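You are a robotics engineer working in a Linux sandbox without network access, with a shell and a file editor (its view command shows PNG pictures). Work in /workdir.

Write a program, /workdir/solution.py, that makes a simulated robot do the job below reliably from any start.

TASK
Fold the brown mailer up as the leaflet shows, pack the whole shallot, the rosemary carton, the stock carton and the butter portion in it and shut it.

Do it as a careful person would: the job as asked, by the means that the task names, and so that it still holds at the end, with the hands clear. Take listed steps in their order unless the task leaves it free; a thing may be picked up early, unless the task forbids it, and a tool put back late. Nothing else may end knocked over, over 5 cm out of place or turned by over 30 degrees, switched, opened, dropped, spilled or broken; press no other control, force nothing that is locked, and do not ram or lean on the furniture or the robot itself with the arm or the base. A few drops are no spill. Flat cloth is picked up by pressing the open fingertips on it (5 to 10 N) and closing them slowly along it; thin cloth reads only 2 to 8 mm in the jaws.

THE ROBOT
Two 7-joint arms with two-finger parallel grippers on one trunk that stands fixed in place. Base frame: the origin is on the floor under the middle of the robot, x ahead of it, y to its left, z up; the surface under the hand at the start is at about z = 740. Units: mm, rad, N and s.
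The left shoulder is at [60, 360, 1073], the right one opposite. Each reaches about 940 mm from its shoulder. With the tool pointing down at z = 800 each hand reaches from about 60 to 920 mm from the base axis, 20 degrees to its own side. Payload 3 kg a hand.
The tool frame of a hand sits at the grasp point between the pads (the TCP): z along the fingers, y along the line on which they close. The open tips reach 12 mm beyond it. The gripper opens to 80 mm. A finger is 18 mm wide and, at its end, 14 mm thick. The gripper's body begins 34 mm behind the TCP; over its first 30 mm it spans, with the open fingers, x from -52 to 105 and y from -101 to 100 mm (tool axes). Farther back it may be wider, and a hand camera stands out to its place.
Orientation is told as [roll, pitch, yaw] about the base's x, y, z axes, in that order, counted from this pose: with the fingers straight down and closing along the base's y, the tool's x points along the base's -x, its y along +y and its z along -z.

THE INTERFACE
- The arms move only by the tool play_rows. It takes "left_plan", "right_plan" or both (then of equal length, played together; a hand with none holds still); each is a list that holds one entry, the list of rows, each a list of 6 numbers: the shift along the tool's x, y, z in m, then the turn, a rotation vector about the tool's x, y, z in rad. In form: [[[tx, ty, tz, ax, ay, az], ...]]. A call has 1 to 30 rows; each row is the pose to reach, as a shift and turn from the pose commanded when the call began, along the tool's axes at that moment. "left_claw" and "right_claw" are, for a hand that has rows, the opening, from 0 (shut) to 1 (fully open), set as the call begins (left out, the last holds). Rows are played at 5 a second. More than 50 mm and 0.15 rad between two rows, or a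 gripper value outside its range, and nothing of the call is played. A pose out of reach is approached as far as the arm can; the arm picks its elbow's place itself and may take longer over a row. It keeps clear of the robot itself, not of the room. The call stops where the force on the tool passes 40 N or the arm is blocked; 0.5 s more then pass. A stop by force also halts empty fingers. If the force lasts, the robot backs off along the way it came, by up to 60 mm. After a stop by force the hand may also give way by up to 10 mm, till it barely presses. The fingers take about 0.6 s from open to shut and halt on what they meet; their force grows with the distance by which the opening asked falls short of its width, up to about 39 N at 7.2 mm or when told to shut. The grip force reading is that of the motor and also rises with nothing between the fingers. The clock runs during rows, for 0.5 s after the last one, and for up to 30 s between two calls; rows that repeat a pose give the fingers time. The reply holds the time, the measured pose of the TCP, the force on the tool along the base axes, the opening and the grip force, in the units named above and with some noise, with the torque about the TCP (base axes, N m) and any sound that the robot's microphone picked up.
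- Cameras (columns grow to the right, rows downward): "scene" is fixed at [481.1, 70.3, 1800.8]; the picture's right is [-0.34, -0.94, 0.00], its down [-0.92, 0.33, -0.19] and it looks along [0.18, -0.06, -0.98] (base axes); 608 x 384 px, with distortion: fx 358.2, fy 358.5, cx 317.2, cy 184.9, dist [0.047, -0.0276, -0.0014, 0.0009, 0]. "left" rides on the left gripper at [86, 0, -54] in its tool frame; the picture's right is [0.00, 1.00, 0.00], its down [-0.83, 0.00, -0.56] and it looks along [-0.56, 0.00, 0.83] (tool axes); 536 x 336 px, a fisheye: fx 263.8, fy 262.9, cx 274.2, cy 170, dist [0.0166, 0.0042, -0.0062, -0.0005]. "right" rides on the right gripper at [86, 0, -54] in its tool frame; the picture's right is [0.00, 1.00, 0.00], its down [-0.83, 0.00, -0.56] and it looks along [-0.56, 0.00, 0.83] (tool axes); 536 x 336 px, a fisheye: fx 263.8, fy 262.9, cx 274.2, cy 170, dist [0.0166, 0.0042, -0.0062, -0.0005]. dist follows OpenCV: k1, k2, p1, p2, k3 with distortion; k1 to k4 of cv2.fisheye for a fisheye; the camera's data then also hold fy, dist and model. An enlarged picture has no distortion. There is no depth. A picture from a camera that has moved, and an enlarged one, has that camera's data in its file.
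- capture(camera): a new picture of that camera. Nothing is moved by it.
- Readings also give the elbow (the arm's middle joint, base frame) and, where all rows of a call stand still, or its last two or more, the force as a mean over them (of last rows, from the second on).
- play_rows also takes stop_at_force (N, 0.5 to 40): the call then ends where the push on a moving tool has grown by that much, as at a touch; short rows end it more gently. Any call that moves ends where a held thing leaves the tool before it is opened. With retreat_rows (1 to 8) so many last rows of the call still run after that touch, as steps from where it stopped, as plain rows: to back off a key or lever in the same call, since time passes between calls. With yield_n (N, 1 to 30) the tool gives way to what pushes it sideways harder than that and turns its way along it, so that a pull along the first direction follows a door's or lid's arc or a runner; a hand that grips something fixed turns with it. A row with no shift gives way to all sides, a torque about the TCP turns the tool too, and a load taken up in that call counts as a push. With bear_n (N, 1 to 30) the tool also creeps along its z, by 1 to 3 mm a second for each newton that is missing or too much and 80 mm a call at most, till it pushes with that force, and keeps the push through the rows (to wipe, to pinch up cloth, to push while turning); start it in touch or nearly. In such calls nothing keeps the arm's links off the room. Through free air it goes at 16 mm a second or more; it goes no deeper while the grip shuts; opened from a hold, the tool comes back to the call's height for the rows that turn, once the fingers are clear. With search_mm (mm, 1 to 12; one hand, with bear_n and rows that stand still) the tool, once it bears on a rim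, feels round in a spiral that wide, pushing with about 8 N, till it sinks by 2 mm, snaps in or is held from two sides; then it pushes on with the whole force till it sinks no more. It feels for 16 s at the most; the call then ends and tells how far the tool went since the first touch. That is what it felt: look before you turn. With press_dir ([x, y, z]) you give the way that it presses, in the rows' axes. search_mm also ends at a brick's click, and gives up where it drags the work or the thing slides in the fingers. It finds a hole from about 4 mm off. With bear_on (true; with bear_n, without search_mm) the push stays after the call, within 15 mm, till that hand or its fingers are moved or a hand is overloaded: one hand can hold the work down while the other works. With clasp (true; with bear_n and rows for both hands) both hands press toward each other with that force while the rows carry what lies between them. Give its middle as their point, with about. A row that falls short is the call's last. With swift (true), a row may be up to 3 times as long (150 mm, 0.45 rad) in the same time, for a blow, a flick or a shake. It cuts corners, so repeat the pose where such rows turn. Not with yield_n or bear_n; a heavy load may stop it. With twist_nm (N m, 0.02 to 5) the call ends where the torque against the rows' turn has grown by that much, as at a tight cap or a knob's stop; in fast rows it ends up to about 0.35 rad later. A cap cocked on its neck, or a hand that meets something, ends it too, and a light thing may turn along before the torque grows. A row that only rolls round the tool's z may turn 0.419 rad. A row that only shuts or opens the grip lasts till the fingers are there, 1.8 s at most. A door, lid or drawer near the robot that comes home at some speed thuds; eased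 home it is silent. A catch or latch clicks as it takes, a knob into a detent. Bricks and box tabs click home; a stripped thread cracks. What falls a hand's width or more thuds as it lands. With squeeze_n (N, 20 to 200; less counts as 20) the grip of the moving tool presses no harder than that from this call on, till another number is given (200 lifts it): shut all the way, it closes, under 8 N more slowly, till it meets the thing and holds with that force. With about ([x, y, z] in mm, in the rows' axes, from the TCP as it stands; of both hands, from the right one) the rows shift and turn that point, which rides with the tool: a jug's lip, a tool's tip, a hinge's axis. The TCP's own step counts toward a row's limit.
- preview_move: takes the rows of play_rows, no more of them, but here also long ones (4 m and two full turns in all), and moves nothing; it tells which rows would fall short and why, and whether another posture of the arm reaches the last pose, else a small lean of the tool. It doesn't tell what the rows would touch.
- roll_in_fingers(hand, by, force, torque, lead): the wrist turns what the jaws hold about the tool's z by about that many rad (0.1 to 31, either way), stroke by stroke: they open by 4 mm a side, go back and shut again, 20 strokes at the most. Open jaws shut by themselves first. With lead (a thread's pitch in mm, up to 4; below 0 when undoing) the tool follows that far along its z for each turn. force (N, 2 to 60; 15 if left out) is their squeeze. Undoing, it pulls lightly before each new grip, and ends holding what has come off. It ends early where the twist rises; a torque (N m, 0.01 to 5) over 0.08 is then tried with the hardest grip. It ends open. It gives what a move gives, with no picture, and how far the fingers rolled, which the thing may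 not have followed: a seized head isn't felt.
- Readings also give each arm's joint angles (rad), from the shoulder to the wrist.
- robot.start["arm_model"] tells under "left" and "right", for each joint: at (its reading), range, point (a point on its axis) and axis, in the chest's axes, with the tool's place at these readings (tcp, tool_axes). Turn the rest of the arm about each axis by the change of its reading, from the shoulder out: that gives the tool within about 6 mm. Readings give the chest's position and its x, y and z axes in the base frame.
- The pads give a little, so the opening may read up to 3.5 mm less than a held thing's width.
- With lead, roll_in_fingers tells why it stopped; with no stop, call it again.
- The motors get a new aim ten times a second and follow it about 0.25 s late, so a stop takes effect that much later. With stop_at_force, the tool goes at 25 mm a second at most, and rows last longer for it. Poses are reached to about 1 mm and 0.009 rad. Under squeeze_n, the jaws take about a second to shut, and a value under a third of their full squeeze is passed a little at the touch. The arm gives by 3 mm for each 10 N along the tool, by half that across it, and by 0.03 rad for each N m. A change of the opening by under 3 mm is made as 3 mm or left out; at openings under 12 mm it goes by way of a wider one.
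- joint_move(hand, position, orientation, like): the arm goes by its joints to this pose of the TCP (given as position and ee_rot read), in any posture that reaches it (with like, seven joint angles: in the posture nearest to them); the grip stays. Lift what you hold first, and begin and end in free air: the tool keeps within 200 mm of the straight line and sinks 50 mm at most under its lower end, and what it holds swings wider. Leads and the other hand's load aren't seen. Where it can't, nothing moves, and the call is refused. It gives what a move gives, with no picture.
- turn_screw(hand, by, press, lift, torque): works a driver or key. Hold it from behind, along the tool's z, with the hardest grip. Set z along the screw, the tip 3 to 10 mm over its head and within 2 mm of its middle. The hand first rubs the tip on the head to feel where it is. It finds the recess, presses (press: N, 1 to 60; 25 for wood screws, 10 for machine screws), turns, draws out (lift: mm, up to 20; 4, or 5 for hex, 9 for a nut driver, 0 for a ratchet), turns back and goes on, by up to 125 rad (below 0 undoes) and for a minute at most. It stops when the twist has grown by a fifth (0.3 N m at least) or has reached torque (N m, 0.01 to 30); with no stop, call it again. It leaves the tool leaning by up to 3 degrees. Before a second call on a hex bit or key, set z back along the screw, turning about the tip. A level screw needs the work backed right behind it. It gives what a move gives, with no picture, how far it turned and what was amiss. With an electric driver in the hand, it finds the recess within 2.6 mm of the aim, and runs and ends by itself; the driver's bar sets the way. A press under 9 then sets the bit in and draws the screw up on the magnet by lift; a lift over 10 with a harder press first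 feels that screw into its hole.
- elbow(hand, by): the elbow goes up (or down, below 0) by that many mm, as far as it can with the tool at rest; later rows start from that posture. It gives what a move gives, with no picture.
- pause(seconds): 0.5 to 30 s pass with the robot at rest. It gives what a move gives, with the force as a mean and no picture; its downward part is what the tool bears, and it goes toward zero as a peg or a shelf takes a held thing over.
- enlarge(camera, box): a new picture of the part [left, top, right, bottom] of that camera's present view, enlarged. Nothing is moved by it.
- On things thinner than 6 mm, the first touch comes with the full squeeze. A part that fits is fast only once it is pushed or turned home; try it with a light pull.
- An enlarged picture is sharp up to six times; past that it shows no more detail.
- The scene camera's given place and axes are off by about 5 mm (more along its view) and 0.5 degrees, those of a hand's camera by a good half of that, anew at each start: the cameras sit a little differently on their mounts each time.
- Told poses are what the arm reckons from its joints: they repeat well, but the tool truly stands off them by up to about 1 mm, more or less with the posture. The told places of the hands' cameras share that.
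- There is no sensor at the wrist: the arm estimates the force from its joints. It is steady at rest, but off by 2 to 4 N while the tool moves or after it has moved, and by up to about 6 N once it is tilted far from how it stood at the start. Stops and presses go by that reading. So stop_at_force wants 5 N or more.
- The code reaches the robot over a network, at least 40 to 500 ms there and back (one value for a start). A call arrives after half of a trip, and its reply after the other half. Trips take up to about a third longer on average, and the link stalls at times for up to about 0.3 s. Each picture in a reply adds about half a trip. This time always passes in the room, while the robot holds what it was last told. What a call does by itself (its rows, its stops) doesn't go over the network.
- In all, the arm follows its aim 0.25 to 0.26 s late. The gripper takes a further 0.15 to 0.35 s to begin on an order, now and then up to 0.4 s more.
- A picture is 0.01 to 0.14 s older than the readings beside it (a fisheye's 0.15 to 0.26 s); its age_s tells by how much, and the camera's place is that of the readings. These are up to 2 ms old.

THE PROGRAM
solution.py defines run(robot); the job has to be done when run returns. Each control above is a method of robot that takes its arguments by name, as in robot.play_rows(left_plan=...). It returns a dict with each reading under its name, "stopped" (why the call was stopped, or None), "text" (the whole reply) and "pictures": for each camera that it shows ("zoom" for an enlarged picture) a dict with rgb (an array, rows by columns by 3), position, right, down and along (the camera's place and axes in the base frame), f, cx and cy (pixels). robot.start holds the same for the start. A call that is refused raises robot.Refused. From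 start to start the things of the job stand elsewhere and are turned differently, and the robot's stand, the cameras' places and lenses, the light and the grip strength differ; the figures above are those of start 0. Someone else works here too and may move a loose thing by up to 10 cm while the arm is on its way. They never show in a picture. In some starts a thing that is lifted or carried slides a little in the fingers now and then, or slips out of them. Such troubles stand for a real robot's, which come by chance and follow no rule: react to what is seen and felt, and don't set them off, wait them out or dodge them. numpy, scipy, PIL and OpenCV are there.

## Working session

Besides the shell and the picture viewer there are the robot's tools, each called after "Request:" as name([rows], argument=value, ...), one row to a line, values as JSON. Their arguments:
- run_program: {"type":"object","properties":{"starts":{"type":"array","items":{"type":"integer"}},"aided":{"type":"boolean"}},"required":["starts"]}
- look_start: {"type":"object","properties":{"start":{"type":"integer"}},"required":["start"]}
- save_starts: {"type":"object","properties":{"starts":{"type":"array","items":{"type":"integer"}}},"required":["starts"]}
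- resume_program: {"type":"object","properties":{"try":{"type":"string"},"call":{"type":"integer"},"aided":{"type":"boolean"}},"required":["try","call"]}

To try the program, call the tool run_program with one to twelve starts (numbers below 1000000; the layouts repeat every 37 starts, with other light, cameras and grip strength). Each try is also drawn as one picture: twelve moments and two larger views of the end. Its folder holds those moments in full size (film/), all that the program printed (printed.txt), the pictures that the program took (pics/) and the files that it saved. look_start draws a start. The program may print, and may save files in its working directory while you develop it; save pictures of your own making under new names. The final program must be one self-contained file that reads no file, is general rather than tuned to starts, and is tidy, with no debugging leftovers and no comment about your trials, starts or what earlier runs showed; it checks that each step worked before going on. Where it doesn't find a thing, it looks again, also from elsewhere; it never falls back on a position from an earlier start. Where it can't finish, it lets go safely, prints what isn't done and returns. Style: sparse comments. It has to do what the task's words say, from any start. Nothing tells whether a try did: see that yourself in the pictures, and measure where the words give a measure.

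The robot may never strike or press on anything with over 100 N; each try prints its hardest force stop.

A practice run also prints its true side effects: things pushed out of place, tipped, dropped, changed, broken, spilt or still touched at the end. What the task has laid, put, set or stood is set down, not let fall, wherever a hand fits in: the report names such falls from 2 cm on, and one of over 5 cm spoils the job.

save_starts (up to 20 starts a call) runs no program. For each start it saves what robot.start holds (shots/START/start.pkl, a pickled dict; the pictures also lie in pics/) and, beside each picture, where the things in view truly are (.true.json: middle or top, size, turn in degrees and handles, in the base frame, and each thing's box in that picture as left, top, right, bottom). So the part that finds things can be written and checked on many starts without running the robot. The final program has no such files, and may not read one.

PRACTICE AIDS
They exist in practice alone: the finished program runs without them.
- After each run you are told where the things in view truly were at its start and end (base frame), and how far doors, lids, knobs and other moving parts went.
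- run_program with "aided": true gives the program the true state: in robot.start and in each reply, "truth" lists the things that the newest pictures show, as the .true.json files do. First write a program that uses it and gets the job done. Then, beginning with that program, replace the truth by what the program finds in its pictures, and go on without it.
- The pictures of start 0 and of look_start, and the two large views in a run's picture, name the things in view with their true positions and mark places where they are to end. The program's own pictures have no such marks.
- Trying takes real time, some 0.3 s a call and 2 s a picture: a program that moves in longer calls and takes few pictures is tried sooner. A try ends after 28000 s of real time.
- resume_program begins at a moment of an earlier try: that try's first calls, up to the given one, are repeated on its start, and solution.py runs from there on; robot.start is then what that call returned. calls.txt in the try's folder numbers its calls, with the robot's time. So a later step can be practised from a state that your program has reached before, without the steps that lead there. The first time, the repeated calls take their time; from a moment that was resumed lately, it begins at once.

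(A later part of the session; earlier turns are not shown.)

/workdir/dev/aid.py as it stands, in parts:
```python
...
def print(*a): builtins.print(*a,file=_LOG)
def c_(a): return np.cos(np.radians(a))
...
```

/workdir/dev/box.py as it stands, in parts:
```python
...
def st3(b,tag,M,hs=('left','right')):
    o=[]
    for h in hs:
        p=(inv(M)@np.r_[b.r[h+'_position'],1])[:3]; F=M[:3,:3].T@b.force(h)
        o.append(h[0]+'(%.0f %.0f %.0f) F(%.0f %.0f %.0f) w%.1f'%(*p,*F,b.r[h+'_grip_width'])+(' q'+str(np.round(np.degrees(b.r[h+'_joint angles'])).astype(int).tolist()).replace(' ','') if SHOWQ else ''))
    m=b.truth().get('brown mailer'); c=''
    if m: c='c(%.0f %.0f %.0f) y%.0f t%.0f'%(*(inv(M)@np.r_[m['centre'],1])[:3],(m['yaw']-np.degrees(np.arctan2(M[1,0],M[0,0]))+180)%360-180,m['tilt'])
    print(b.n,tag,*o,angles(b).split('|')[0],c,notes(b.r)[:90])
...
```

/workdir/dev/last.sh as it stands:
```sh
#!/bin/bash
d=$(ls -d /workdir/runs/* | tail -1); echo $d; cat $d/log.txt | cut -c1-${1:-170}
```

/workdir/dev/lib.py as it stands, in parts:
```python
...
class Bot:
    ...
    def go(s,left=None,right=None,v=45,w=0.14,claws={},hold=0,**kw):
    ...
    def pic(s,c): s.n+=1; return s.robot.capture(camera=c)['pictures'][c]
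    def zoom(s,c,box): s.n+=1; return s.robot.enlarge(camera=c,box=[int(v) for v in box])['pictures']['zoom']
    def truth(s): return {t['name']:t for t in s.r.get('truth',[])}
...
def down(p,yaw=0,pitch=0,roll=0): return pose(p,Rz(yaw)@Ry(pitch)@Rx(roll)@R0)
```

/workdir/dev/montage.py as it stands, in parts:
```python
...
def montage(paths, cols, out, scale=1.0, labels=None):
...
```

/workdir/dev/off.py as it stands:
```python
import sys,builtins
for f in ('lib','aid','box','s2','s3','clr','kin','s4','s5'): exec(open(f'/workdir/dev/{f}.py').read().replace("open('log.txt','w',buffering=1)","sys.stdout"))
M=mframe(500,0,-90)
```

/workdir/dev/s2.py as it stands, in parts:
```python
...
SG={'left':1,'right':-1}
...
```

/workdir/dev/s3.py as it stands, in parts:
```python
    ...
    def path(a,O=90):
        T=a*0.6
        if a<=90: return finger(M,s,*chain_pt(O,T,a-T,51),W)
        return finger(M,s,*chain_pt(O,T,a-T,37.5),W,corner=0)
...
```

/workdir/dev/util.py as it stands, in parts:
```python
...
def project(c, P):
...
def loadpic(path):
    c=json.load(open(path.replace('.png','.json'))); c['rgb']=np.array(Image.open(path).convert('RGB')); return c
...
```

```bash
cd /workdir; cat > dev/m.py <<'EOF'
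def main(b):
    def look(f):
        b.go(**{h:f(s) for h,s in SG.items()},hold=1); b.pic('left'); b.pic('right'); st3(b,'look',np.eye(4))
    look(lambda s:down([430,s*360,1060],0,25)); b.pic('scene'); b.zoom('scene',[150,90,460,286])
    look(lambda s:down([540,s*260,1010],-s*90,10))
    look(lambda s:down([640,s*230,1000],-s*165,0))
    look(lambda s:down([480,s*330,900],-s*20,15))
    json.dump(b.truth(),open('truth.json','w'))
EOF
echo "SHOWQ=True" >> dev/m.py
dev/mk.sh dev/aid.py dev/box.py dev/clr.py dev/kin.py dev/s2.py dev/m.py; python3 - <<'EOF'
exec(open('/workdir/dev/off.py').read())
T=down([430,360,1060],0,25); print(T[:3,:3]@[-0.56,0,0.83], (T@[86,0,-54,1]))
T=down([540,260,1010],-90,10); print(T[:3,:3]@[-0.56,0,0.83], (T@[86,0,-54,1]))
EOF
ls runs/*/pics/*zoom*.json | head -3; cat $(ls runs/*/pics/*zoom*.json | head -1)
```

```text
[ 0.1567592   0.         -0.98890169] [3.74878916e+02 3.60000000e+02 1.14528579e+03 1.00000000e+00]
[ 9.04530571e-17 -4.07364354e-01 -9.14633414e-01] [5.40000000e+02 3.35316465e+02 1.07811336e+03 1.00000000e+00]
runs/003_start0/pics/001_zoom.json
runs/003_start0/pics/002_zoom.json
runs/003_start0/pics/003_zoom.json
{"position": [481.1, 70.3, 1800.8], "right": [-0.341, -0.9401, 0.0], "down": [-0.9233, 0.3349, -0.188], "along": [0.1767, -0.0641, -0.9822], "f": 996.0, "cx": 530.2, "cy": 507.2, "age_s": 0.031}
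```

Request:
run_program(starts=[10,12,13,15,20,32,31,33], aided=true)

```text
start 10: the program ran to its end; ended at 14 s after 14 calls; force stops 0; side effects: none; picture: runs/072_start10/film.png
truly, at the start (base frame, mm): brown mailer middle [422.0, -12.0, 741.0], turned -109.0 degrees; whole shallot middle [384.0, 301.0, 755.0], turned -53.0 degrees; brown mailer inside top [426.0, -13.0, 743.0], turned -109.0 degrees; rosemary carton middle [517.0, 424.0, 751.0], turned 78.0 degrees; stock carton middle [314.0, -338.0, 751.0], turned -80.0 degrees; butter portion middle [544.0, -191.0, 754.0], turned -155.0 degrees; brown mailer left inner wall middle [489.0, 186.0, 741.0], turned to 0.0 degrees (shut 90.0, open 0.0); brown mailer left wall top middle [478.0, 154.0, 741.0], turned to 0.0 degrees (shut 90.0, open 0.0); brown mailer left outer wall middle [467.0, 121.0, 741.0], turned to 0.0 degrees (shut 90.0, open 0.0); brown mailer left back ear middle [560.0, 85.0, 741.0], turned to 0.0 degrees (shut 90.0, open 0.0); brown mailer right lid wing middle [575.0, -191.0, 741.0], turned to -0.0 degrees (shut 90.0, open 0.0); brown mailer left front ear middle [372.0, 148.0, 741.0], turned to -0.0 degrees (shut 90.0, open 0.0); brown mailer right back ear middle [473.0, -173.0, 742.0], turned to 0.0 degrees (shut 90.0, open 0.0); brown mailer lid middle [611.0, -76.0, 742.0], turned to 0.0 degrees (shut 90.0, open 0.0); brown mailer back wall middle [518.0, -44.0, 741.0], turned to -0.0 degrees (shut 90.0, open 0.0); brown mailer right outer wall middle [378.0, -145.0, 742.0], turned to 0.0 degrees (shut 90.0, open 0.0)
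truly, at the end (base frame, mm): brown mailer middle [422.0, -12.0, 741.0], turned -109.0 degrees; whole shallot middle [384.0, 301.0, 755.0], turned -53.0 degrees; brown mailer inside top [426.0, -13.0, 743.0], turned -109.0 degrees; rosemary carton middle [517.0, 424.0, 751.0], turned 78.0 degrees; stock carton middle [314.0, -338.0, 751.0], turned -80.0 degrees; butter portion middle [544.0, -191.0, 754.0], turned -155.0 degrees; brown mailer left inner wall middle [489.0, 186.0, 741.0], turned to 0.0 degrees (shut 90.0, open 0.0); purple basil seedling middle [500.0, -520.0, 791.0], turned -90.0 degrees; brown mailer right back ear middle [473.0, -173.0, 742.0], turned to 0.0 degrees (shut 90.0, open 0.0); brown mailer right lid wing middle [575.0, -191.0, 741.0], turned to -0.0 degrees (shut 90.0, open 0.0); rosemary seedling middle [405.0, -520.0, 791.0], turned -90.0 degrees; brown mailer right inner wall middle [356.0, -210.0, 742.0], turned to 0.0 degrees (shut 90.0, open 0.0); brown mailer left wall top middle [478.0, 154.0, 741.0], turned to 0.0 degrees (shut 90.0, open 0.0); brown mailer right wall top middle [367.0, -178.0, 742.0], turned to -0.0 degrees (shut 90.0, open 0.0); brown mailer left outer wall middle [467.0, 121.0, 741.0], turned to 0.0 degrees (shut 90.0, open 0.0); brown mailer left front ear middle [372.0, 148.0, 741.0], turned to -0.0 degrees (shut 90.0, open 0.0)
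truly, parts that move: brown mailer left inner wall turns from 90 (shut) to 0 (open) degrees: 0 at the start, 0 to 0 on the way, 0 at the end; brown mailer left wall top turns from 90 (shut) to 0 (open) degrees: 0 at the start, 0 to 0 on the way, 0 at the end; brown mailer left outer wall turns from 90 (shut) to 0 (open) degrees: 0 at the start, 0 to 0 on the way, 0 at the end; brown mailer left back ear turns from 90 (shut) to 0 (open) degrees: 0 at the start, 0 to 0 on the way, 0 at the end; brown mailer right lid wing turns from 90 (shut) to 0 (open) degrees: -0 at the start, -0 to -0 on the way, -0 at the end; brown mailer left front ear turns from 90 (shut) to 0 (open) degrees: -0 at the start, -0 to -0 on the way, -0 at the end; brown mailer right back ear turns from 90 (shut) to 0 (open) degrees: 0 at the start, 0 to 0 on the way, 0 at the end; brown mailer lid turns from 90 (shut) to 0 (open) degrees: 0 at the start, 0 to 0 on the way, 0 at the end

start 12: the program ran to its end; ended at 17 s after 14 calls; force stops 0; side effects: none; picture: runs/072_start12/film.png
truly, at the start (base frame, mm): brown mailer middle [558.0, -131.0, 742.0], turned -14.0 degrees; whole shallot middle [336.0, 290.0, 755.0], turned -1.0 degrees; brown mailer inside top [559.0, -127.0, 743.0], turned -14.0 degrees; rosemary carton middle [585.0, 293.0, 751.0], turned -128.0 degrees; stock carton middle [433.0, -339.0, 751.0], turned -97.0 degrees; butter portion middle [563.0, -352.0, 751.0], turned 178.0 degrees; brown mailer left lid wing middle [491.0, 94.0, 742.0], turned to 0.0 degrees (shut 90.0, open 0.0); brown mailer lid middle [608.0, 62.0, 742.0], turned to -0.0 degrees (shut 90.0, open 0.0); brown mailer left back ear middle [451.0, -1.0, 742.0],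 turned to -0.0 degrees (shut 90.0, open 0.0); brown mailer tuck flap middle [631.0, 155.0, 742.0], turned to 0.0 degrees (shut 90.0, open 0.0); brown mailer back wall middle [583.0, -34.0, 742.0], turned to 0.0 degrees (shut 90.0, open 0.0); brown mailer front wall middle [534.0, -228.0, 742.0], turned to -0.0 degrees (shut 90.0, open 0.0); brown mailer left front ear middle [402.0, -194.0, 742.0], turned to -0.0 degrees (shut 90.0, open 0.0); brown mailer left outer wall middle [423.0, -96.0, 742.0], turned to 0.0 degrees (shut 90.0, open 0.0); brown mailer right lid wing middle [725.0, 34.0, 742.0], turned to 0.0 degrees (shut 90.0, open 0.0); brown mailer left wall top middle [389.0, -88.0, 742.0], turned to -0.0 degrees (shut 90.0, open 0.0)
truly, at the end (base frame, mm): brown mailer middle [558.0, -131.0, 742.0], turned -14.0 degrees; whole shallot middle [336.0, 290.0, 755.0], turned -1.0 degrees; brown mailer inside top [559.0, -127.0, 743.0], turned -14.0 degrees; rosemary carton middle [585.0, 293.0, 751.0], turned -128.0 degrees; stock carton middle [433.0, -339.0, 751.0], turned -97.0 degrees; butter portion middle [563.0, -352.0, 751.0], turned 178.0 degrees; brown mailer front wall middle [534.0, -228.0, 742.0], turned to -0.0 degrees (shut 90.0, open 0.0); decaf pod middle [432.0, 470.0, 762.0], turned 60.0 degrees; brown mailer left front ear middle [402.0, -194.0, 742.0], turned to -0.0 degrees (shut 90.0, open 0.0); dark roast pod middle [350.0, 470.0, 762.0], turned -40.0 degrees; brown mailer right front ear middle [666.0, -261.0, 742.0], turned to -0.0 degrees (shut 90.0, open 0.0); dark roast pod middle [432.0, 550.0, 762.0], turned 10.0 degrees; brown mailer tuck flap middle [631.0, 155.0, 742.0], turned to 0.0 degrees (shut 90.0, open 0.0);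 brown mailer left lid wing middle [491.0, 94.0, 742.0], turned to 0.0 degrees (shut 90.0, open 0.0); brown mailer left outer wall middle [423.0, -96.0, 742.0], turned to 0.0 degrees (shut 90.0, open 0.0); decaf pod middle [350.0, 550.0, 762.0], turned -90.0 degrees
truly, parts that move: brown mailer left lid wing turns from 90 (shut) to 0 (open) degrees: 0 at the start, 0 to 0 on the way, 0 at the end; brown mailer lid turns from 90 (shut) to 0 (open) degrees: -0 at the start, -0 to -0 on the way, -0 at the end; brown mailer left back ear turns from 90 (shut) to 0 (open) degrees: -0 at the start, -0 to -0 on the way, -0 at the end; brown mailer tuck flap turns from 90 (shut) to 0 (open) degrees: 0 at the start, 0 to 0 on the way, 0 at the end; brown mailer back wall turns from 90 (shut) to 0 (open) degrees: 0 at the start, 0 to 0 on the way, 0 at the end; brown mailer front wall turns from 90 (shut) to 0 (open) degrees: -0 at the start, -0 to -0 on the way, -0 at the end; brown mailer left front ear turns from 90 (shut) to 0 (open) degrees: -0 at the start, -0 to -0 on the way, -0 at the end; brown mailer left outer wall turns from 90 (shut) to 0 (open) degrees: 0 at the start, 0 to 0 on the way, 0 at the end

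start 13: the program ran to its end; ended at 15 s after 14 calls; force stops 0; side effects: none; picture: runs/072_start13/film.png
truly, at the start (base frame, mm): brown mailer middle [535.0, -75.0, 742.0], turned -6.0 degrees; whole shallot middle [411.0, 268.0, 755.0], turned -104.0 degrees; brown mailer inside top [535.0, -71.0, 743.0], turned -6.0 degrees; rosemary carton middle [661.0, 370.0, 751.0], turned 109.0 degrees; stock carton middle [399.0, -344.0, 751.0], turned 152.0 degrees; butter portion middle [673.0, -362.0, 751.0], turned 8.0 degrees; brown mailer lid middle [555.0, 123.0, 742.0], turned to -0.0 degrees (shut 90.0, open 0.0); brown mailer tuck flap middle [565.0, 218.0, 742.0], turned to 0.0 degrees (shut 90.0, open 0.0); brown mailer left lid wing middle [436.0, 138.0, 742.0], turned to 0.0 degrees (shut 90.0, open 0.0); brown mailer front wall middle [525.0, -175.0, 742.0], turned to -0.0 degrees (shut 90.0, open 0.0); brown mailer right front ear middle [660.0, -188.0, 742.0], turned to -0.0 degrees (shut 90.0, open 0.0); brown mailer back wall middle [545.0, 25.0, 742.0], turned to -0.0 degrees (shut 90.0, open 0.0); purple basil seedling middle [600.0, -570.0, 791.0], turned -90.0 degrees; rosemary seedling middle [505.0, -570.0, 791.0], turned -90.0 degrees; brown mailer left back ear middle [410.0, 38.0, 742.0], turned to -0.0 degrees (shut 90.0, open 0.0); brown mailer right lid wing middle [676.0, 113.0, 742.0], turned to -0.0 degrees (shut 90.0, open 0.0)
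truly, at the end (base frame, mm): brown mailer middle [535.0, -75.0, 742.0], turned -6.0 degrees; whole shallot middle [411.0, 268.0, 755.0], turned -104.0 degrees; brown mailer inside top [535.0, -71.0, 743.0], turned -6.0 degrees; rosemary carton middle [661.0, 370.0, 751.0], turned 109.0 degrees; stock carton middle [399.0, -344.0, 751.0], turned 152.0 degrees; butter portion middle [673.0, -362.0, 751.0], turned 8.0 degrees; brown mailer tuck flap middle [565.0, 218.0, 742.0], turned to 0.0 degrees (shut 90.0, open 0.0); brown mailer front wall middle [525.0, -175.0, 742.0], turned to -0.0 degrees (shut 90.0, open 0.0); decaf pod middle [482.0, 520.0, 762.0], turned 60.0 degrees; dark roast pod middle [400.0, 520.0, 762.0], turned -40.0 degrees; brown mailer left front ear middle [390.0, -160.0, 742.0], turned to -0.0 degrees (shut 90.0, open 0.0); brown mailer left lid wing middle [436.0, 138.0, 742.0], turned to 0.0 degrees (shut 90.0, open 0.0); rosemary seedling middle [505.0, -570.0, 791.0], turned -90.0 degrees; brown mailer lid middle [555.0, 123.0, 742.0], turned to -0.0 degrees (shut 90.0, open 0.0); golden thyme seedling middle [410.0, -570.0, 791.0], turned -90.0 degrees; brown mailer right front ear middle [660.0, -188.0, 742.0], turned to -0.0 degrees (shut 90.0, open 0.0)
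truly, parts that move: brown mailer lid turns from 90 (shut) to 0 (open) degrees: -0 at the start, -0 to -0 on the way, -0 at the end; brown mailer tuck flap turns from 90 (shut) to 0 (open) degrees: 0 at the start, 0 to 0 on the way, 0 at the end; brown mailer left lid wing turns from 90 (shut) to 0 (open) degrees: 0 at the start, 0 to 0 on the way, 0 at the end; brown mailer front wall turns from 90 (shut) to 0 (open) degrees: -0 at the start, -0 to -0 on the way, -0 at the end; brown mailer right front ear turns from 90 (shut) to 0 (open) degrees: -0 at the start, -0 to -0 on the way, -0 at the end; brown mailer back wall turns from 90 (shut) to 0 (open) degrees: -0 at the start, -0 to -0 on the way, -0 at the end; brown mailer left back ear turns from 90 (shut) to 0 (open) degrees: -0 at the start, -0 to -0 on the way, -0 at the end; brown mailer right lid wing turns from 90 (shut) to 0 (open) degrees: -0 at the start, -0 to -0 on the way, -0 at the end

start 15: the program ran to its end; ended at 16 s after 14 calls; force stops 0; side effects: none; picture: runs/072_start15/film.png
truly, at the start (base frame, mm): brown mailer middle [464.0, -96.0, 741.0], turned -69.0 degrees; whole shallot middle [567.0, 116.0, 755.0], turned -127.0 degrees; brown mailer inside top [467.0, -94.0, 743.0], turned -69.0 degrees; rosemary carton middle [612.0, 239.0, 751.0], turned 83.0 degrees; stock carton middle [393.0, -488.0, 751.0], turned -103.0 degrees; butter portion middle [626.0, -385.0, 751.0], turned -23.0 degrees; brown mailer right wall top middle [527.0, -258.0, 741.0], turned to 0.0 degrees (shut 90.0, open 0.0); brown mailer right inner wall middle [540.0, -290.0, 741.0], turned to 0.0 degrees (shut 90.0, open 0.0); brown mailer right front ear middle [421.0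, -258.0, 741.0], turned to -0.0 degrees (shut 90.0, open 0.0); brown mailer right outer wall middle [515.0, -226.0, 741.0], turned to 0.0 degrees (shut 90.0, open 0.0); brown mailer left outer wall middle [413.0, 35.0, 741.0], turned to 0.0 degrees (shut 90.0, open 0.0); brown mailer left wall top middle [400.0, 67.0, 741.0], turned to 0.0 degrees (shut 90.0, open 0.0); brown mailer left inner wall middle [387.0, 99.0, 741.0], turned to 0.0 degrees (shut 90.0, open 0.0); brown mailer left back ear middle [507.0, 67.0, 741.0], turned to 0.0 degrees (shut 90.0, open 0.0); brown mailer right back ear middle [606.0, -186.0, 741.0], turned to 0.0 degrees (shut 90.0, open 0.0); brown mailer left front ear middle [322.0, -5.0, 741.0], turned to -0.0 degrees (shut 90.0, open 0.0)
truly, at the end (base frame, mm): brown mailer middle [464.0, -96.0, 741.0], turned -69.0 degrees; whole shallot middle [567.0, 116.0, 755.0], turned -127.0 degrees; brown mailer inside top [467.0, -94.0, 743.0], turned -69.0 degrees; rosemary carton middle [612.0, 239.0, 751.0], turned 83.0 degrees; stock carton middle [393.0, -488.0, 751.0], turned -103.0 degrees; butter portion middle [626.0, -385.0, 751.0], turned -23.0 degrees; decaf pod middle [432.0, 420.0, 762.0], turned 60.0 degrees; brown mailer right inner wall middle [540.0, -290.0, 741.0], turned to 0.0 degrees (shut 90.0, open 0.0); brown mailer right wall top middle [527.0, -258.0, 741.0], turned to 0.0 degrees (shut 90.0, open 0.0); brown mailer right front ear middle [421.0, -258.0, 741.0], turned to -0.0 degrees (shut 90.0, open 0.0); brown mailer right outer wall middle [515.0, -226.0, 741.0], turned to 0.0 degrees (shut 90.0, open 0.0); dark roast pod middle [350.0, 420.0, 762.0], turned -40.0 degrees; dark roast pod middle [432.0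, 500.0, 762.0], turned 10.0 degrees; brown mailer right back ear middle [606.0, -186.0, 741.0], turned to 0.0 degrees (shut 90.0, open 0.0); decaf pod middle [350.0, 500.0, 762.0], turned -90.0 degrees; green tower tier middle [570.0, 515.0, 752.0], turned -93.0 degrees
truly, parts that move: brown mailer right wall top turns from 90 (shut) to 0 (open) degrees: 0 at the start, 0 to 0 on the way, 0 at the end; brown mailer right inner wall turns from 90 (shut) to 0 (open) degrees: 0 at the start, 0 to 0 on the way, 0 at the end; brown mailer right front ear turns from 90 (shut) to 0 (open) degrees: -0 at the start, -0 to -0 on the way, -0 at the end; brown mailer right outer wall turns from 90 (shut) to 0 (open) degrees: 0 at the start, 0 to 0 on the way, 0 at the end; brown mailer left outer wall turns from 90 (shut) to 0 (open) degrees: 0 at the start, 0 to 0 on the way, 0 at the end; brown mailer left wall top turns from 90 (shut) to 0 (open) degrees: 0 at the start, 0 to 0 on the way, 0 at the end; brown mailer left inner wall turns from 90 (shut) to 0 (open) degrees: 0 at the start, 0 to 0 on the way, 0 at the end; brown mailer left back ear turns from 90 (shut) to 0 (open) degrees: 0 at the start, 0 to 0 on the way, 0 at the end

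start 20: the program ran to its end; ended at 15 s after 14 calls; force stops 0; side effects: none; picture: runs/072_start20/film.png
truly, at the start (base frame, mm): brown mailer middle [671.0, -216.0, 742.0], turned 2.0 degrees; whole shallot middle [547.0, 368.0, 755.0], turned -115.0 degrees; brown mailer inside top [671.0, -212.0, 743.0], turned 2.0 degrees; rosemary carton middle [510.0, 191.0, 751.0], turned 161.0 degrees; stock carton middle [400.0, -220.0, 751.0], turned 87.0 degrees; butter portion middle [487.0, -429.0, 751.0], turned -67.0 degrees; brown mailer left front ear middle [538.0, -320.0, 742.0], turned to -0.0 degrees (shut 90.0, open 0.0); brown mailer front wall middle [674.0, -316.0, 742.0], turned to -0.0 degrees (shut 90.0, open 0.0); brown mailer left outer wall middle [531.0, -221.0, 742.0], turned to 0.0 degrees (shut 90.0, open 0.0); brown mailer left wall top middle [496.0, -222.0, 742.0], turned to -0.0 degrees (shut 90.0, open 0.0); brown mailer left inner wall middle [462.0, -223.0, 742.0], turned to -0.0 degrees (shut 90.0, open 0.0); brown mailer tuck flap middle [661.0, 79.0, 742.0], turned to 0.0 degrees (shut 90.0, open 0.0); rosemary seedling middle [555.0, -620.0, 791.0], turned -90.0 degrees; brown mailer lid middle [664.0, -17.0, 742.0], turned to -0.0 degrees (shut 90.0, open 0.0); golden thyme seedling middle [460.0, -620.0, 791.0], turned -90.0 degrees; brown mailer left back ear middle [531.0, -121.0, 742.0], turned to -0.0 degrees (shut 90.0, open 0.0)
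truly, at the end (base frame, mm): brown mailer middle [671.0, -216.0, 742.0], turned 2.0 degrees; whole shallot middle [547.0, 368.0, 755.0], turned -115.0 degrees; brown mailer inside top [671.0, -212.0, 743.0], turned 2.0 degrees; rosemary carton middle [510.0, 191.0, 751.0], turned 161.0 degrees; stock carton middle [400.0, -220.0, 751.0], turned 87.0 degrees; butter portion middle [487.0, -429.0, 751.0], turned -67.0 degrees; brown mailer left front ear middle [538.0, -320.0, 742.0], turned to -0.0 degrees (shut 90.0, open 0.0); brown mailer left inner wall middle [462.0, -223.0, 742.0], turned to -0.0 degrees (shut 90.0, open 0.0); brown mailer left wall top middle [496.0, -222.0, 742.0], turned to -0.0 degrees (shut 90.0, open 0.0); dark roast pod middle [450.0, 470.0, 762.0], turned -40.0 degrees; brown mailer left outer wall middle [531.0, -221.0, 742.0], turned to 0.0 degrees (shut 90.0, open 0.0); decaf pod middle [532.0, 470.0, 762.0], turned 60.0 degrees; brown mailer front wall middle [674.0, -316.0, 742.0], turned to -0.0 degrees (shut 90.0, open 0.0); decaf pod middle [450.0, 550.0, 762.0], turned -90.0 degrees; dark roast pod middle [532.0, 550.0, 762.0], turned 10.0 degrees; brown mailer left back ear middle [531.0, -121.0, 742.0], turned to -0.0 degrees (shut 90.0, open 0.0)
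truly, parts that move: brown mailer left front ear turns from 90 (shut) to 0 (open) degrees: -0 at the start, -0 to -0 on the way, -0 at the end; brown mailer front wall turns from 90 (shut) to 0 (open) degrees: -0 at the start, -0 to -0 on the way, -0 at the end; brown mailer left outer wall turns from 90 (shut) to 0 (open) degrees: 0 at the start, 0 to 0 on the way, 0 at the end; brown mailer left wall top turns from 90 (shut) to 0 (open) degrees: -0 at the start, -0 to -0 on the way, -0 at the end; brown mailer left inner wall turns from 90 (shut) to 0 (open) degrees: -0 at the start, -0 to -0 on the way, -0 at the end; brown mailer tuck flap turns from 90 (shut) to 0 (open) degrees: 0 at the start, 0 to 0 on the way, 0 at the end; brown mailer lid turns from 90 (shut) to 0 (open) degrees: -0 at the start, -0 to -0 on the way, -0 at the end; brown mailer left back ear turns from 90 (shut) to 0 (open) degrees: -0 at the start, -0 to -0 on the way, -0 at the end

start 32: the program ran to its end; ended at 14 s after 14 calls; force stops 0; side effects: none; picture: runs/072_start32/film.png
truly, at the start (base frame, mm): brown mailer middle [437.0, -112.0, 741.0], turned -82.0 degrees; whole shallot middle [433.0, 356.0, 755.0], turned 0.0 degrees; brown mailer inside top [441.0, -111.0, 743.0], turned -82.0 degrees; rosemary carton middle [472.0, 194.0, 751.0], turned -62.0 degrees; stock carton middle [561.0, -405.0, 751.0], turned -106.0 degrees; butter portion middle [351.0, -405.0, 751.0], turned 57.0 degrees; brown mailer right inner wall middle [466.0, -319.0, 741.0], turned to 0.0 degrees (shut 90.0, open 0.0); brown mailer right wall top middle [461.0, -285.0, 741.0], turned to 0.0 degrees (shut 90.0, open 0.0); brown mailer right outer wall middle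 [456.0, -251.0, 741.0], turned to 0.0 degrees (shut 90.0, open 0.0); brown mailer right back ear middle [554.0, -233.0, 741.0], turned to 0.0 degrees (shut 90.0, open 0.0); brown mailer right front ear middle [358.0, -261.0, 741.0], turned to -0.0 degrees (shut 90.0, open 0.0); brown mailer left wall top middle [413.0, 61.0, 741.0], turned to 0.0 degrees (shut 90.0, open 0.0); brown mailer left inner wall middle [408.0, 95.0, 741.0], turned to 0.0 degrees (shut 90.0, open 0.0); brown mailer left outer wall middle [417.0, 27.0, 741.0], turned to 0.0 degrees (shut 90.0, open 0.0); brown mailer right lid wing middle [653.0, -203.0, 741.0], turned to 0.0 degrees (shut 90.0, open 0.0); brown mailer left front ear middle [320.0, 9.0, 741.0], turned to -0.0 degrees (shut 90.0, open 0.0)
truly, at the end (base frame, mm): brown mailer middle [437.0, -112.0, 741.0], turned -82.0 degrees; whole shallot middle [433.0, 356.0, 755.0], turned 0.0 degrees; brown mailer inside top [441.0, -111.0, 743.0], turned -82.0 degrees; rosemary carton middle [472.0, 194.0, 751.0], turned -62.0 degrees; stock carton middle [561.0, -405.0, 751.0], turned -106.0 degrees; butter portion middle [351.0, -405.0, 751.0], turned 57.0 degrees; brown mailer right inner wall middle [466.0, -319.0, 741.0], turned to 0.0 degrees (shut 90.0, open 0.0); brown mailer right wall top middle [461.0, -285.0, 741.0], turned to 0.0 degrees (shut 90.0, open 0.0); brown mailer right outer wall middle [456.0, -251.0, 741.0], turned to 0.0 degrees (shut 90.0, open 0.0); brown mailer right back ear middle [554.0, -233.0, 741.0], turned to 0.0 degrees (shut 90.0, open 0.0); decaf pod middle [432.0, 470.0, 762.0], turned 60.0 degrees; brown mailer right front ear middle [358.0, -261.0, 741.0], turned to -0.0 degrees (shut 90.0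, open 0.0); dark roast pod middle [350.0, 470.0, 762.0], turned -40.0 degrees; dark roast pod middle [432.0, 550.0, 762.0], turned 10.0 degrees; brown mailer right lid wing middle [653.0, -203.0, 741.0], turned to 0.0 degrees (shut 90.0, open 0.0); brown mailer back wall middle [537.0, -98.0, 741.0], turned to -0.0 degrees (shut 90.0, open 0.0)
truly, parts that move: brown mailer right inner wall turns from 90 (shut) to 0 (open) degrees: 0 at the start, 0 to 0 on the way, 0 at the end; brown mailer right wall top turns from 90 (shut) to 0 (open) degrees: 0 at the start, 0 to 0 on the way, 0 at the end; brown mailer right outer wall turns from 90 (shut) to 0 (open) degrees: 0 at the start, 0 to 0 on the way, 0 at the end; brown mailer right back ear turns from 90 (shut) to 0 (open) degrees: 0 at the start, 0 to 0 on the way, 0 at the end; brown mailer right front ear turns from 90 (shut) to 0 (open) degrees: -0 at the start, -0 to -0 on the way, -0 at the end; brown mailer left wall top turns from 90 (shut) to 0 (open) degrees: 0 at the start, 0 to 0 on the way, 0 at the end; brown mailer left inner wall turns from 90 (shut) to 0 (open) degrees: 0 at the start, 0 to 0 on the way, 0 at the end; brown mailer left outer wall turns from 90 (shut) to 0 (open) degrees: 0 at the start, 0 to 0 on the way, 0 at the end

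start 31: the program ran to its end; ended at 17 s after 14 calls; force stops 0; side effects: none; picture: runs/072_start31/film.png
truly, at the start (base frame, mm): brown mailer middle [613.0, -25.0, 742.0], turned 99.0 degrees; whole shallot middle [332.0, 275.0, 755.0], turned 87.0 degrees; brown mailer inside top [609.0, -25.0, 743.0], turned 99.0 degrees; rosemary carton middle [529.0, 357.0, 751.0], turned -64.0 degrees; stock carton middle [556.0, -434.0, 751.0], turned 50.0 degrees; butter portion middle [460.0, -317.0, 751.0], turned 158.0 degrees; brown mailer left inner wall middle [644.0, -231.0, 742.0], turned to -0.0 degrees (shut 90.0, open 0.0); brown mailer left wall top middle [639.0, -198.0, 742.0], turned to -0.0 degrees (shut 90.0, open 0.0); brown mailer left outer wall middle [634.0, -163.0, 742.0], turned to 0.0 degrees (shut 90.0, open 0.0); brown mailer left back ear middle [535.0, -174.0, 742.0], turned to -0.0 degrees (shut 90.0, open 0.0); brown mailer left front ear middle [731.0, -144.0, 742.0], turned to -0.0 degrees (shut 90.0, open 0.0); brown mailer right wall top middle [587.0, 148.0, 742.0], turned to -0.0 degrees (shut 90.0, open 0.0); brown mailer right inner wall middle [582.0, 182.0, 742.0], turned to -0.0 degrees (shut 90.0, open 0.0); brown mailer left lid wing middle [432.0, -174.0, 742.0], turned to 0.0 degrees (shut 90.0, open 0.0); brown mailer right back ear middle [494.0, 95.0, 742.0], turned to -0.0 degrees (shut 90.0, open 0.0); brown mailer right outer wall middle [592.0, 114.0, 742.0], turned to 0.0 degrees (shut 90.0, open 0.0)
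truly, at the end (base frame, mm): brown mailer middle [613.0, -25.0, 742.0], turned 99.0 degrees; whole shallot middle [332.0, 275.0, 755.0], turned 87.0 degrees; brown mailer inside top [609.0, -25.0, 743.0], turned 99.0 degrees; rosemary carton middle [529.0, 357.0, 751.0], turned -64.0 degrees; stock carton middle [556.0, -434.0, 751.0], turned 50.0 degrees; butter portion middle [460.0, -317.0, 751.0], turned 158.0 degrees; brown mailer left lid wing middle [432.0, -174.0, 742.0], turned to 0.0 degrees (shut 90.0, open 0.0); brown mailer left back ear middle [535.0, -174.0, 742.0], turned to -0.0 degrees (shut 90.0, open 0.0); decaf pod middle [432.0, 520.0, 762.0], turned 60.0 degrees; brown mailer right inner wall middle [582.0, 182.0, 742.0], turned to -0.0 degrees (shut 90.0, open 0.0); brown mailer left inner wall middle [644.0, -231.0, 742.0], turned to -0.0 degrees (shut 90.0, open 0.0); brown mailer left wall top middle [639.0, -198.0, 742.0], turned to -0.0 degrees (shut 90.0, open 0.0); brown mailer right wall top middle [587.0, 148.0, 742.0], turned to -0.0 degrees (shut 90.0, open 0.0); rosemary seedling middle [455.0, -570.0, 791.0], turned -90.0 degrees; dark roast pod middle [350.0, 520.0, 762.0], turned -40.0 degrees; purple basil seedling middle [550.0, -570.0, 791.0], turned -90.0 degrees
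truly, parts that move: brown mailer left inner wall turns from 90 (shut) to 0 (open) degrees: -0 at the start, -0 to -0 on the way, -0 at the end; brown mailer left wall top turns from 90 (shut) to 0 (open) degrees: -0 at the start, -0 to -0 on the way, -0 at the end; brown mailer left outer wall turns from 90 (shut) to 0 (open) degrees: 0 at the start, 0 to 0 on the way, 0 at the end; brown mailer left back ear turns from 90 (shut) to 0 (open) degrees: -0 at the start, -0 to -0 on the way, -0 at the end; brown mailer left front ear turns from 90 (shut) to 0 (open) degrees: -0 at the start, -0 to -0 on the way, -0 at the end; brown mailer right wall top turns from 90 (shut) to 0 (open) degrees: -0 at the start, -0 to -0 on the way, -0 at the end; brown mailer right inner wall turns from 90 (shut) to 0 (open) degrees: -0 at the start, -0 to -0 on the way, -0 at the end; brown mailer left lid wing turns from 90 (shut) to 0 (open) degrees: 0 at the start, 0 to 0 on the way, 0 at the end

start 33: the program ran to its end; ended at 16 s after 14 calls; force stops 0; side effects: none; picture: runs/072_start33/film.png
truly, at the start (base frame, mm): brown mailer middle [634.0, -23.0, 742.0], turned 88.0 degrees; whole shallot middle [433.0, 361.0, 755.0], turned -176.0 degrees; brown mailer inside top [630.0, -23.0, 743.0], turned 88.0 degrees; rosemary carton middle [393.0, 223.0, 751.0], turned 42.0 degrees; stock carton middle [471.0, -445.0, 751.0], turned -40.0 degrees; butter portion middle [449.0, -286.0, 751.0], turned 168.0 degrees; brown mailer left back ear middle [530.0, -156.0, 742.0], turned to -0.0 degrees (shut 90.0, open 0.0); brown mailer left inner wall middle [627.0, -232.0, 742.0], turned to -0.0 degrees (shut 90.0, open 0.0); brown mailer left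 wall top middle [628.0, -198.0, 742.0], turned to -0.0 degrees (shut 90.0, open 0.0); brown mailer left lid wing middle [429.0, -138.0, 742.0], turned to 0.0 degrees (shut 90.0, open 0.0); brown mailer left outer wall middle [629.0, -163.0, 742.0], turned to 0.0 degrees (shut 90.0, open 0.0); brown mailer right wall top middle [639.0, 152.0, 742.0], turned to -0.0 degrees (shut 90.0, open 0.0); brown mailer right inner wall middle [640.0, 186.0, 742.0], turned to -0.0 degrees (shut 90.0, open 0.0); brown mailer right outer wall middle [638.0, 117.0, 742.0], turned to 0.0 degrees (shut 90.0, open 0.0); brown mailer back wall middle [533.0, -20.0, 742.0], turned to 0.0 degrees (shut 90.0, open 0.0); brown mailer right front ear middle [737.0, 110.0, 742.0], turned to -0.0 degrees (shut 90.0, open 0.0)
truly, at the end (base frame, mm): brown mailer middle [634.0, -23.0, 742.0], turned 88.0 degrees; whole shallot middle [433.0, 361.0, 755.0], turned -176.0 degrees; brown mailer inside top [630.0, -23.0, 743.0], turned 88.0 degrees; rosemary carton middle [393.0, 223.0, 751.0], turned 42.0 degrees; stock carton middle [471.0, -445.0, 751.0], turned -40.0 degrees; butter portion middle [449.0, -286.0, 751.0], turned 168.0 degrees; decaf pod middle [432.0, 470.0, 762.0], turned 60.0 degrees; dark roast pod middle [350.0, 470.0, 762.0], turned -40.0 degrees; brown mailer left inner wall middle [627.0, -232.0, 742.0], turned to -0.0 degrees (shut 90.0, open 0.0); brown mailer left back ear middle [530.0, -156.0, 742.0], turned to -0.0 degrees (shut 90.0, open 0.0); brown mailer left wall top middle [628.0, -198.0, 742.0], turned to -0.0 degrees (shut 90.0, open 0.0); brown mailer left lid wing middle [429.0, -138.0, 742.0], turned to 0.0 degrees (shut 90.0, open 0.0); dark roast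 pod middle [432.0, 550.0, 762.0], turned 10.0 degrees; brown mailer right inner wall middle [640.0, 186.0, 742.0], turned to -0.0 degrees (shut 90.0, open 0.0); brown mailer right back ear middle [538.0, 116.0, 742.0], turned to -0.0 degrees (shut 90.0, open 0.0); brown mailer left outer wall middle [629.0, -163.0, 742.0], turned to 0.0 degrees (shut 90.0, open 0.0)
truly, parts that move: brown mailer left back ear turns from 90 (shut) to 0 (open) degrees: -0 at the start, -0 to -0 on the way, -0 at the end; brown mailer left inner wall turns from 90 (shut) to 0 (open) degrees: -0 at the start, -0 to -0 on the way, -0 at the end; brown mailer left wall top turns from 90 (shut) to 0 (open) degrees: -0 at the start, -0 to -0 on the way, -0 at the end; brown mailer left lid wing turns from 90 (shut) to 0 (open) degrees: 0 at the start, 0 to 0 on the way, 0 at the end; brown mailer left outer wall turns from 90 (shut) to 0 (open) degrees: 0 at the start, 0 to 0 on the way, 0 at the end; brown mailer right wall top turns from 90 (shut) to 0 (open) degrees: -0 at the start, -0 to -0 on the way, -0 at the end; brown mailer right inner wall turns from 90 (shut) to 0 (open) degrees: -0 at the start, -0 to -0 on the way, -0 at the end; brown mailer right outer wall turns from 90 (shut) to 0 (open) degrees: 0 at the start, 0 to 0 on the way, 0 at the end
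```

```bash
cd /workdir; ls runs | tail -9; dev/last.sh 200
```

```text
071_start5
072_start10
072_start12
072_start13
072_start15
072_start20
072_start31
072_start32
072_start33
/workdir/runs/072_start33
3 look l(430 360 1060) F(-1 -0 -2) w80.0 q[2,-14,-2,133,0,86,0] r(430 -360 1061) F(1 0 -0) w80.0 q[4,-15,-3,133,-1,86,1]   c(634 -23 742) y88 t0 
8 look l(540 260 1010) F(-2 0 0) w80.0 q[13,-4,2,133,-12,55,-69] r(540 -260 1010) F(-1 0 2) w80.0 q[14,-4,0,133,-12,55,-68]   c(634 -23 742) y88 t0 
11 look l(640 230 1000) F(-2 0 -1) w80.0 q[9,12,4,114,-1,54,-152] r(640 -230 1000) F(1 -0 2) w80.0 q[10,12,2,114,-1,54,-152]   c(634 -23 742) y88 t0 
14 look l(480 330 900) F(0 -0 -2) w80.0 q[11,2,-6,142,-4,50,-11] r(479 -330 900) F(-0 2 2) w80.0 q[12,3,-7,142,-5,51,-11]   c(634 -23 742) y88 t0 
```

```bash
cd /workdir; cat dev/montage.py; python3 - <<'EOF'
import sys; sys.path.insert(0,'dev')
from util import *; from montage import *
L=[p for p in sorted(glob.glob('runs/072_start10/pics/*.png')) if '/000' not in p]
L=L+[sorted(glob.glob('runs/072_start13/pics/*.png'))[i] for i in (3,4)]
montage([loadpic(p)['rgb'] for p in L],3,'view/a.png',0.9,[p[9:] for p in L])
EOF
```

```text
import sys, numpy as np
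from PIL import Image, ImageDraw
def montage(paths, cols, out, scale=1.0, labels=None):
    ims=[Image.open(p).convert('RGB') if isinstance(p,str) else Image.fromarray(p) for p in paths]
    ims=[i.resize((int(i.width*scale),int(i.height*scale)),Image.LANCZOS) for i in ims]
    w=max(i.width for i in ims); h=max(i.height for i in ims)
    rows=(len(ims)+cols-1)//cols
    M=Image.new('RGB',(w*cols,h*rows))
    for k,i in enumerate(ims):
        d=ImageDraw.Draw(i); d.text((3,3),str(labels[k]) if labels else str(k),fill=(255,255,0))
        M.paste(i,((k%cols)*w,(k//cols)*h))
    M.save(out)
if __name__=='__main__':
    montage(sys.argv[4:],int(sys.argv[2]),sys.argv[1],float(sys.argv[3]),[p.split('/')[-1] for p in sys.argv[4:]])
```

View /workdir/view/a.png

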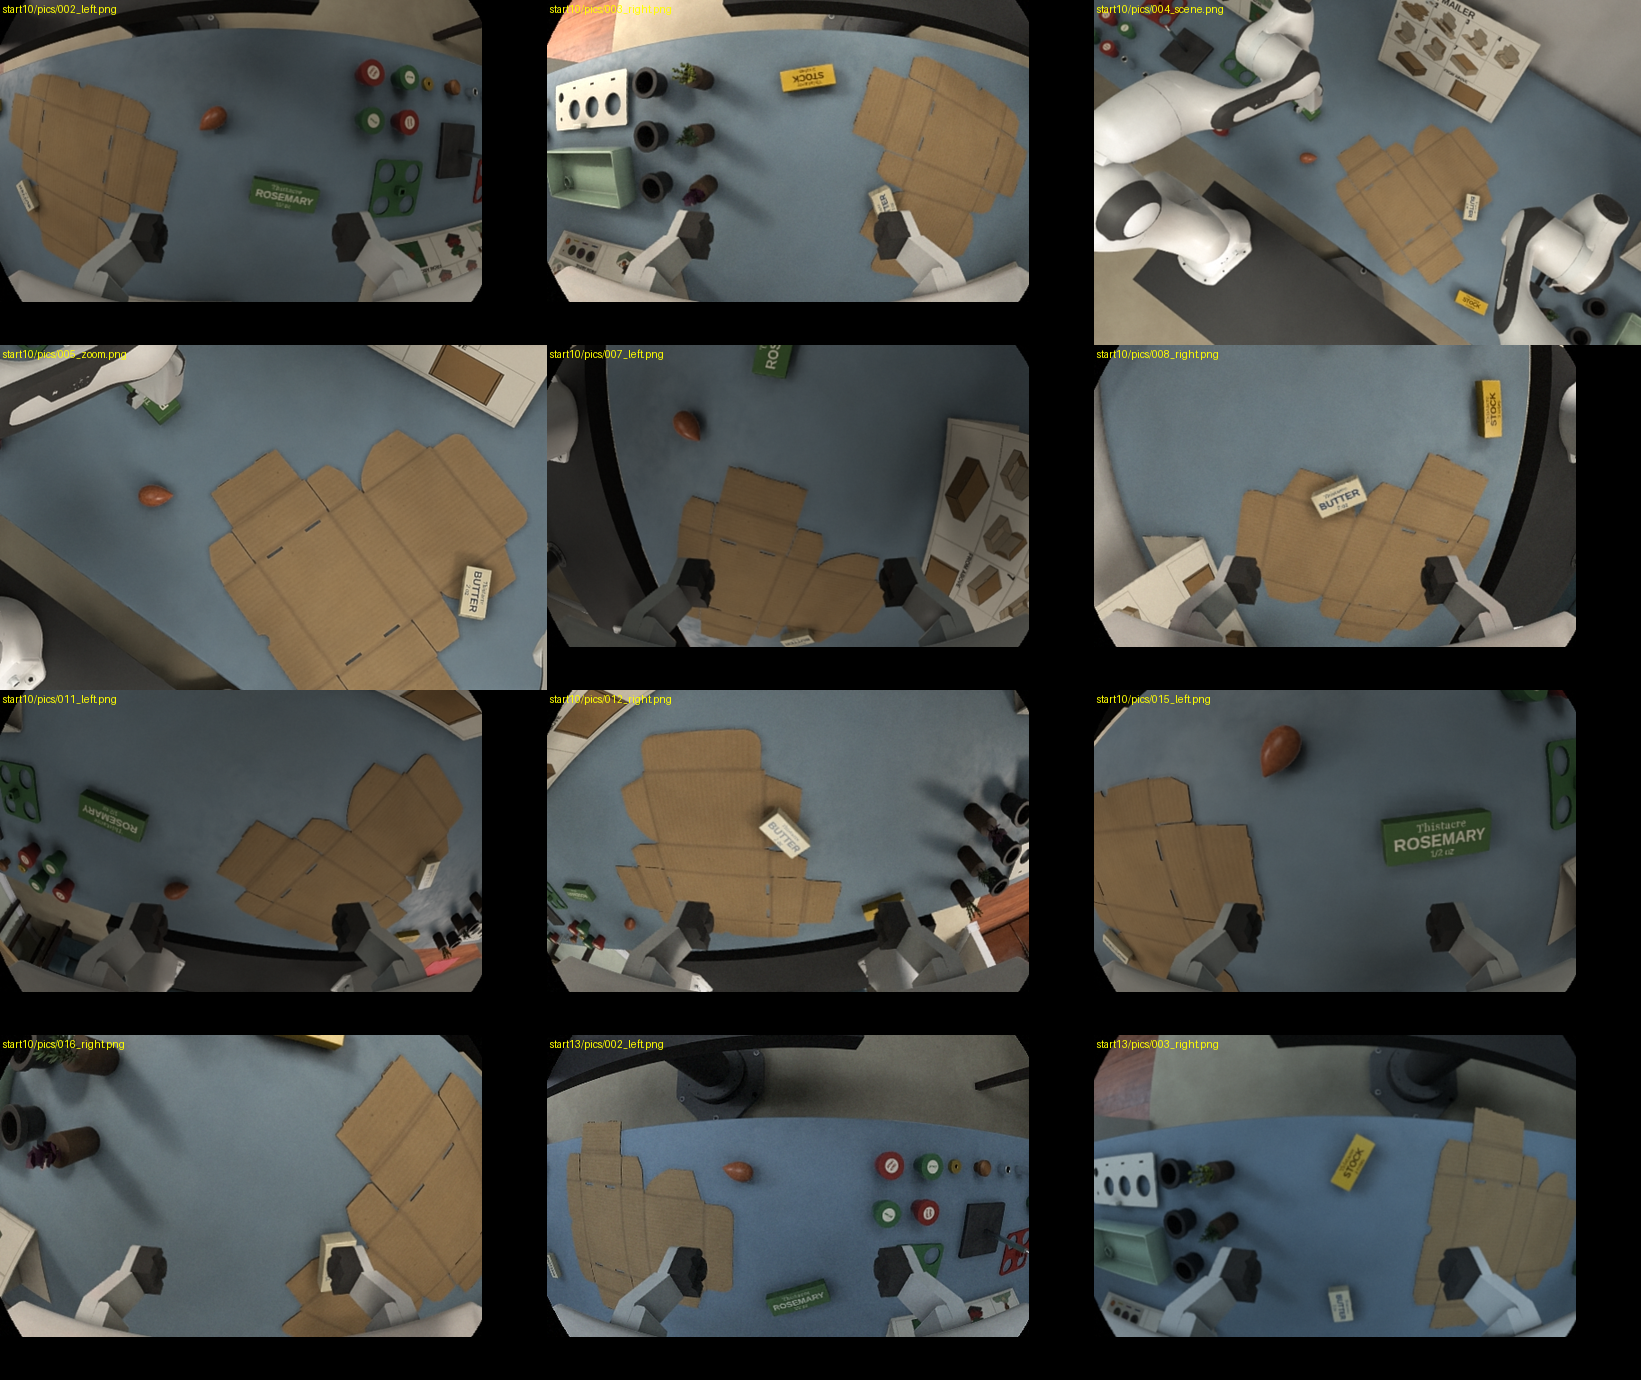

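```bash
cd /workdir; cat > dev/col.py <<'EOF'
import sys; sys.path.insert(0,'dev')
from util import *
def samp(c,P):
    uv=project(c,P); d=(P-np.array(c['position']))@np.array(c['along']); H,W=c['rgb'].shape[:2]
    ok=(uv[:,0]>30)&(uv[:,0]<W-30)&(uv[:,1]>3)&(uv[:,1]<H-3)&(d>0)
    if c.get('model')=='fisheye': ok&=uv[:,1]<225
    im=cv2.GaussianBlur(c['rgb'].astype(np.float32),(0,0),.8)+2
    return im[uv[ok,1].round().astype(int),uv[ok,0].round().astype(int)]
def ch(x): l=np.log(x); return np.c_[l[:,0]-l[:,2],l[:,1]-(l[:,0]+l[:,2])/2,l.mean(1)]
def rect(t,a,b,z):
    y=np.radians(t['yaw']); U,V=np.meshgrid(np.linspace(-a,a,15),np.linspace(-b,b,9)); U=U.ravel();V=V.ravel()
    return np.c_[t['centre'][0]+U*np.cos(y)-V*np.sin(y),t['centre'][1]+U*np.sin(y)+V*np.cos(y),U*0+z]
R={}
files=[(i,p) for i in (10,12,13,15,20,31,32,33) for p in sorted(glob.glob(f'runs/072_start{i}/pics/0*.png'))[3:6]]+[(i,f'shots/{i}/pics/000_{c}.png') for i in range(37) for c in ('left','right')]
for i,p in files:
    c=loadpic(p); T=truth(i)
    X,Y=np.meshgrid(np.arange(380,740,8),np.arange(-480,440,8)); a=ch(samp(c,np.c_[X.ravel(),Y.ravel(),X.ravel()*0+740.]))
    tb=np.median(a[a[:,0]<np.percentile(a[:,0],35)],0)
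    R.setdefault('table',[]).append(tb)
    for n,(A,B,z) in {'brown mailer':(90,60,743),'whole shallot':(10,7,765),'rosemary carton':(55,20,762),'stock carton':(40,14,762),'butter portion':(33,15,762)}.items():
        if n not in T: continue
        s=samp(c,rect(T[n],A,B,z))
        if len(s)>100: R.setdefault(n,[]).append(np.median(ch(s),0)-tb)
np.set_printoptions(precision=2,suppress=True)
for n,v in R.items(): v=np.array(v); print(n,len(v)); print(np.percentile(v,[0,5,25,50,75,95,100],axis=0).T)
EOF
python3 dev/col.py
```

```text
table 98
[[-0.47 -0.43 -0.32 -0.28 -0.22 -0.17 -0.14]
 [ 0.    0.02  0.03  0.04  0.05  0.06  0.07]
 [ 4.32  4.41  4.51  4.57  4.71  4.86  4.99]]
brown mailer 73
[[ 0.31  0.74  0.75  0.76  0.76  0.77  0.78]
 [ 0.    0.03  0.03  0.03  0.03  0.04  0.04]
 [-0.18 -0.04  0.03  0.06  0.11  0.14  0.21]]
whole shallot 37
[[ 0.23  0.82  1.08  1.15  1.17  1.21  1.23]
 [-0.11 -0.11 -0.1  -0.09 -0.09 -0.08 -0.  ]
 [-0.6  -0.51 -0.42 -0.36 -0.33 -0.2  -0.14]]
stock carton 39
[[ 0.29  1.21  1.41  1.49  1.55  1.6   1.62]
 [-0.03  0.25  0.33  0.37  0.41  0.43  0.43]
 [-0.21 -0.15 -0.06 -0.02  0.03  0.08  0.64]]
rosemary carton 42
[[ 0.29  0.33  0.37  0.38  0.39  0.41  0.41]
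 [-0.01  0.12  0.25  0.28  0.31  0.36  0.37]
 [-0.52 -0.48 -0.42 -0.37 -0.27 -0.12  0.3 ]]
butter portion 40
[[ 0.3   0.34  0.4   0.41  0.42  0.43  0.44]
 [-0.02  0.01  0.02  0.02  0.02  0.02  0.03]
 [-0.85  0.24  0.32  0.4   0.46  0.52  0.55]]
```

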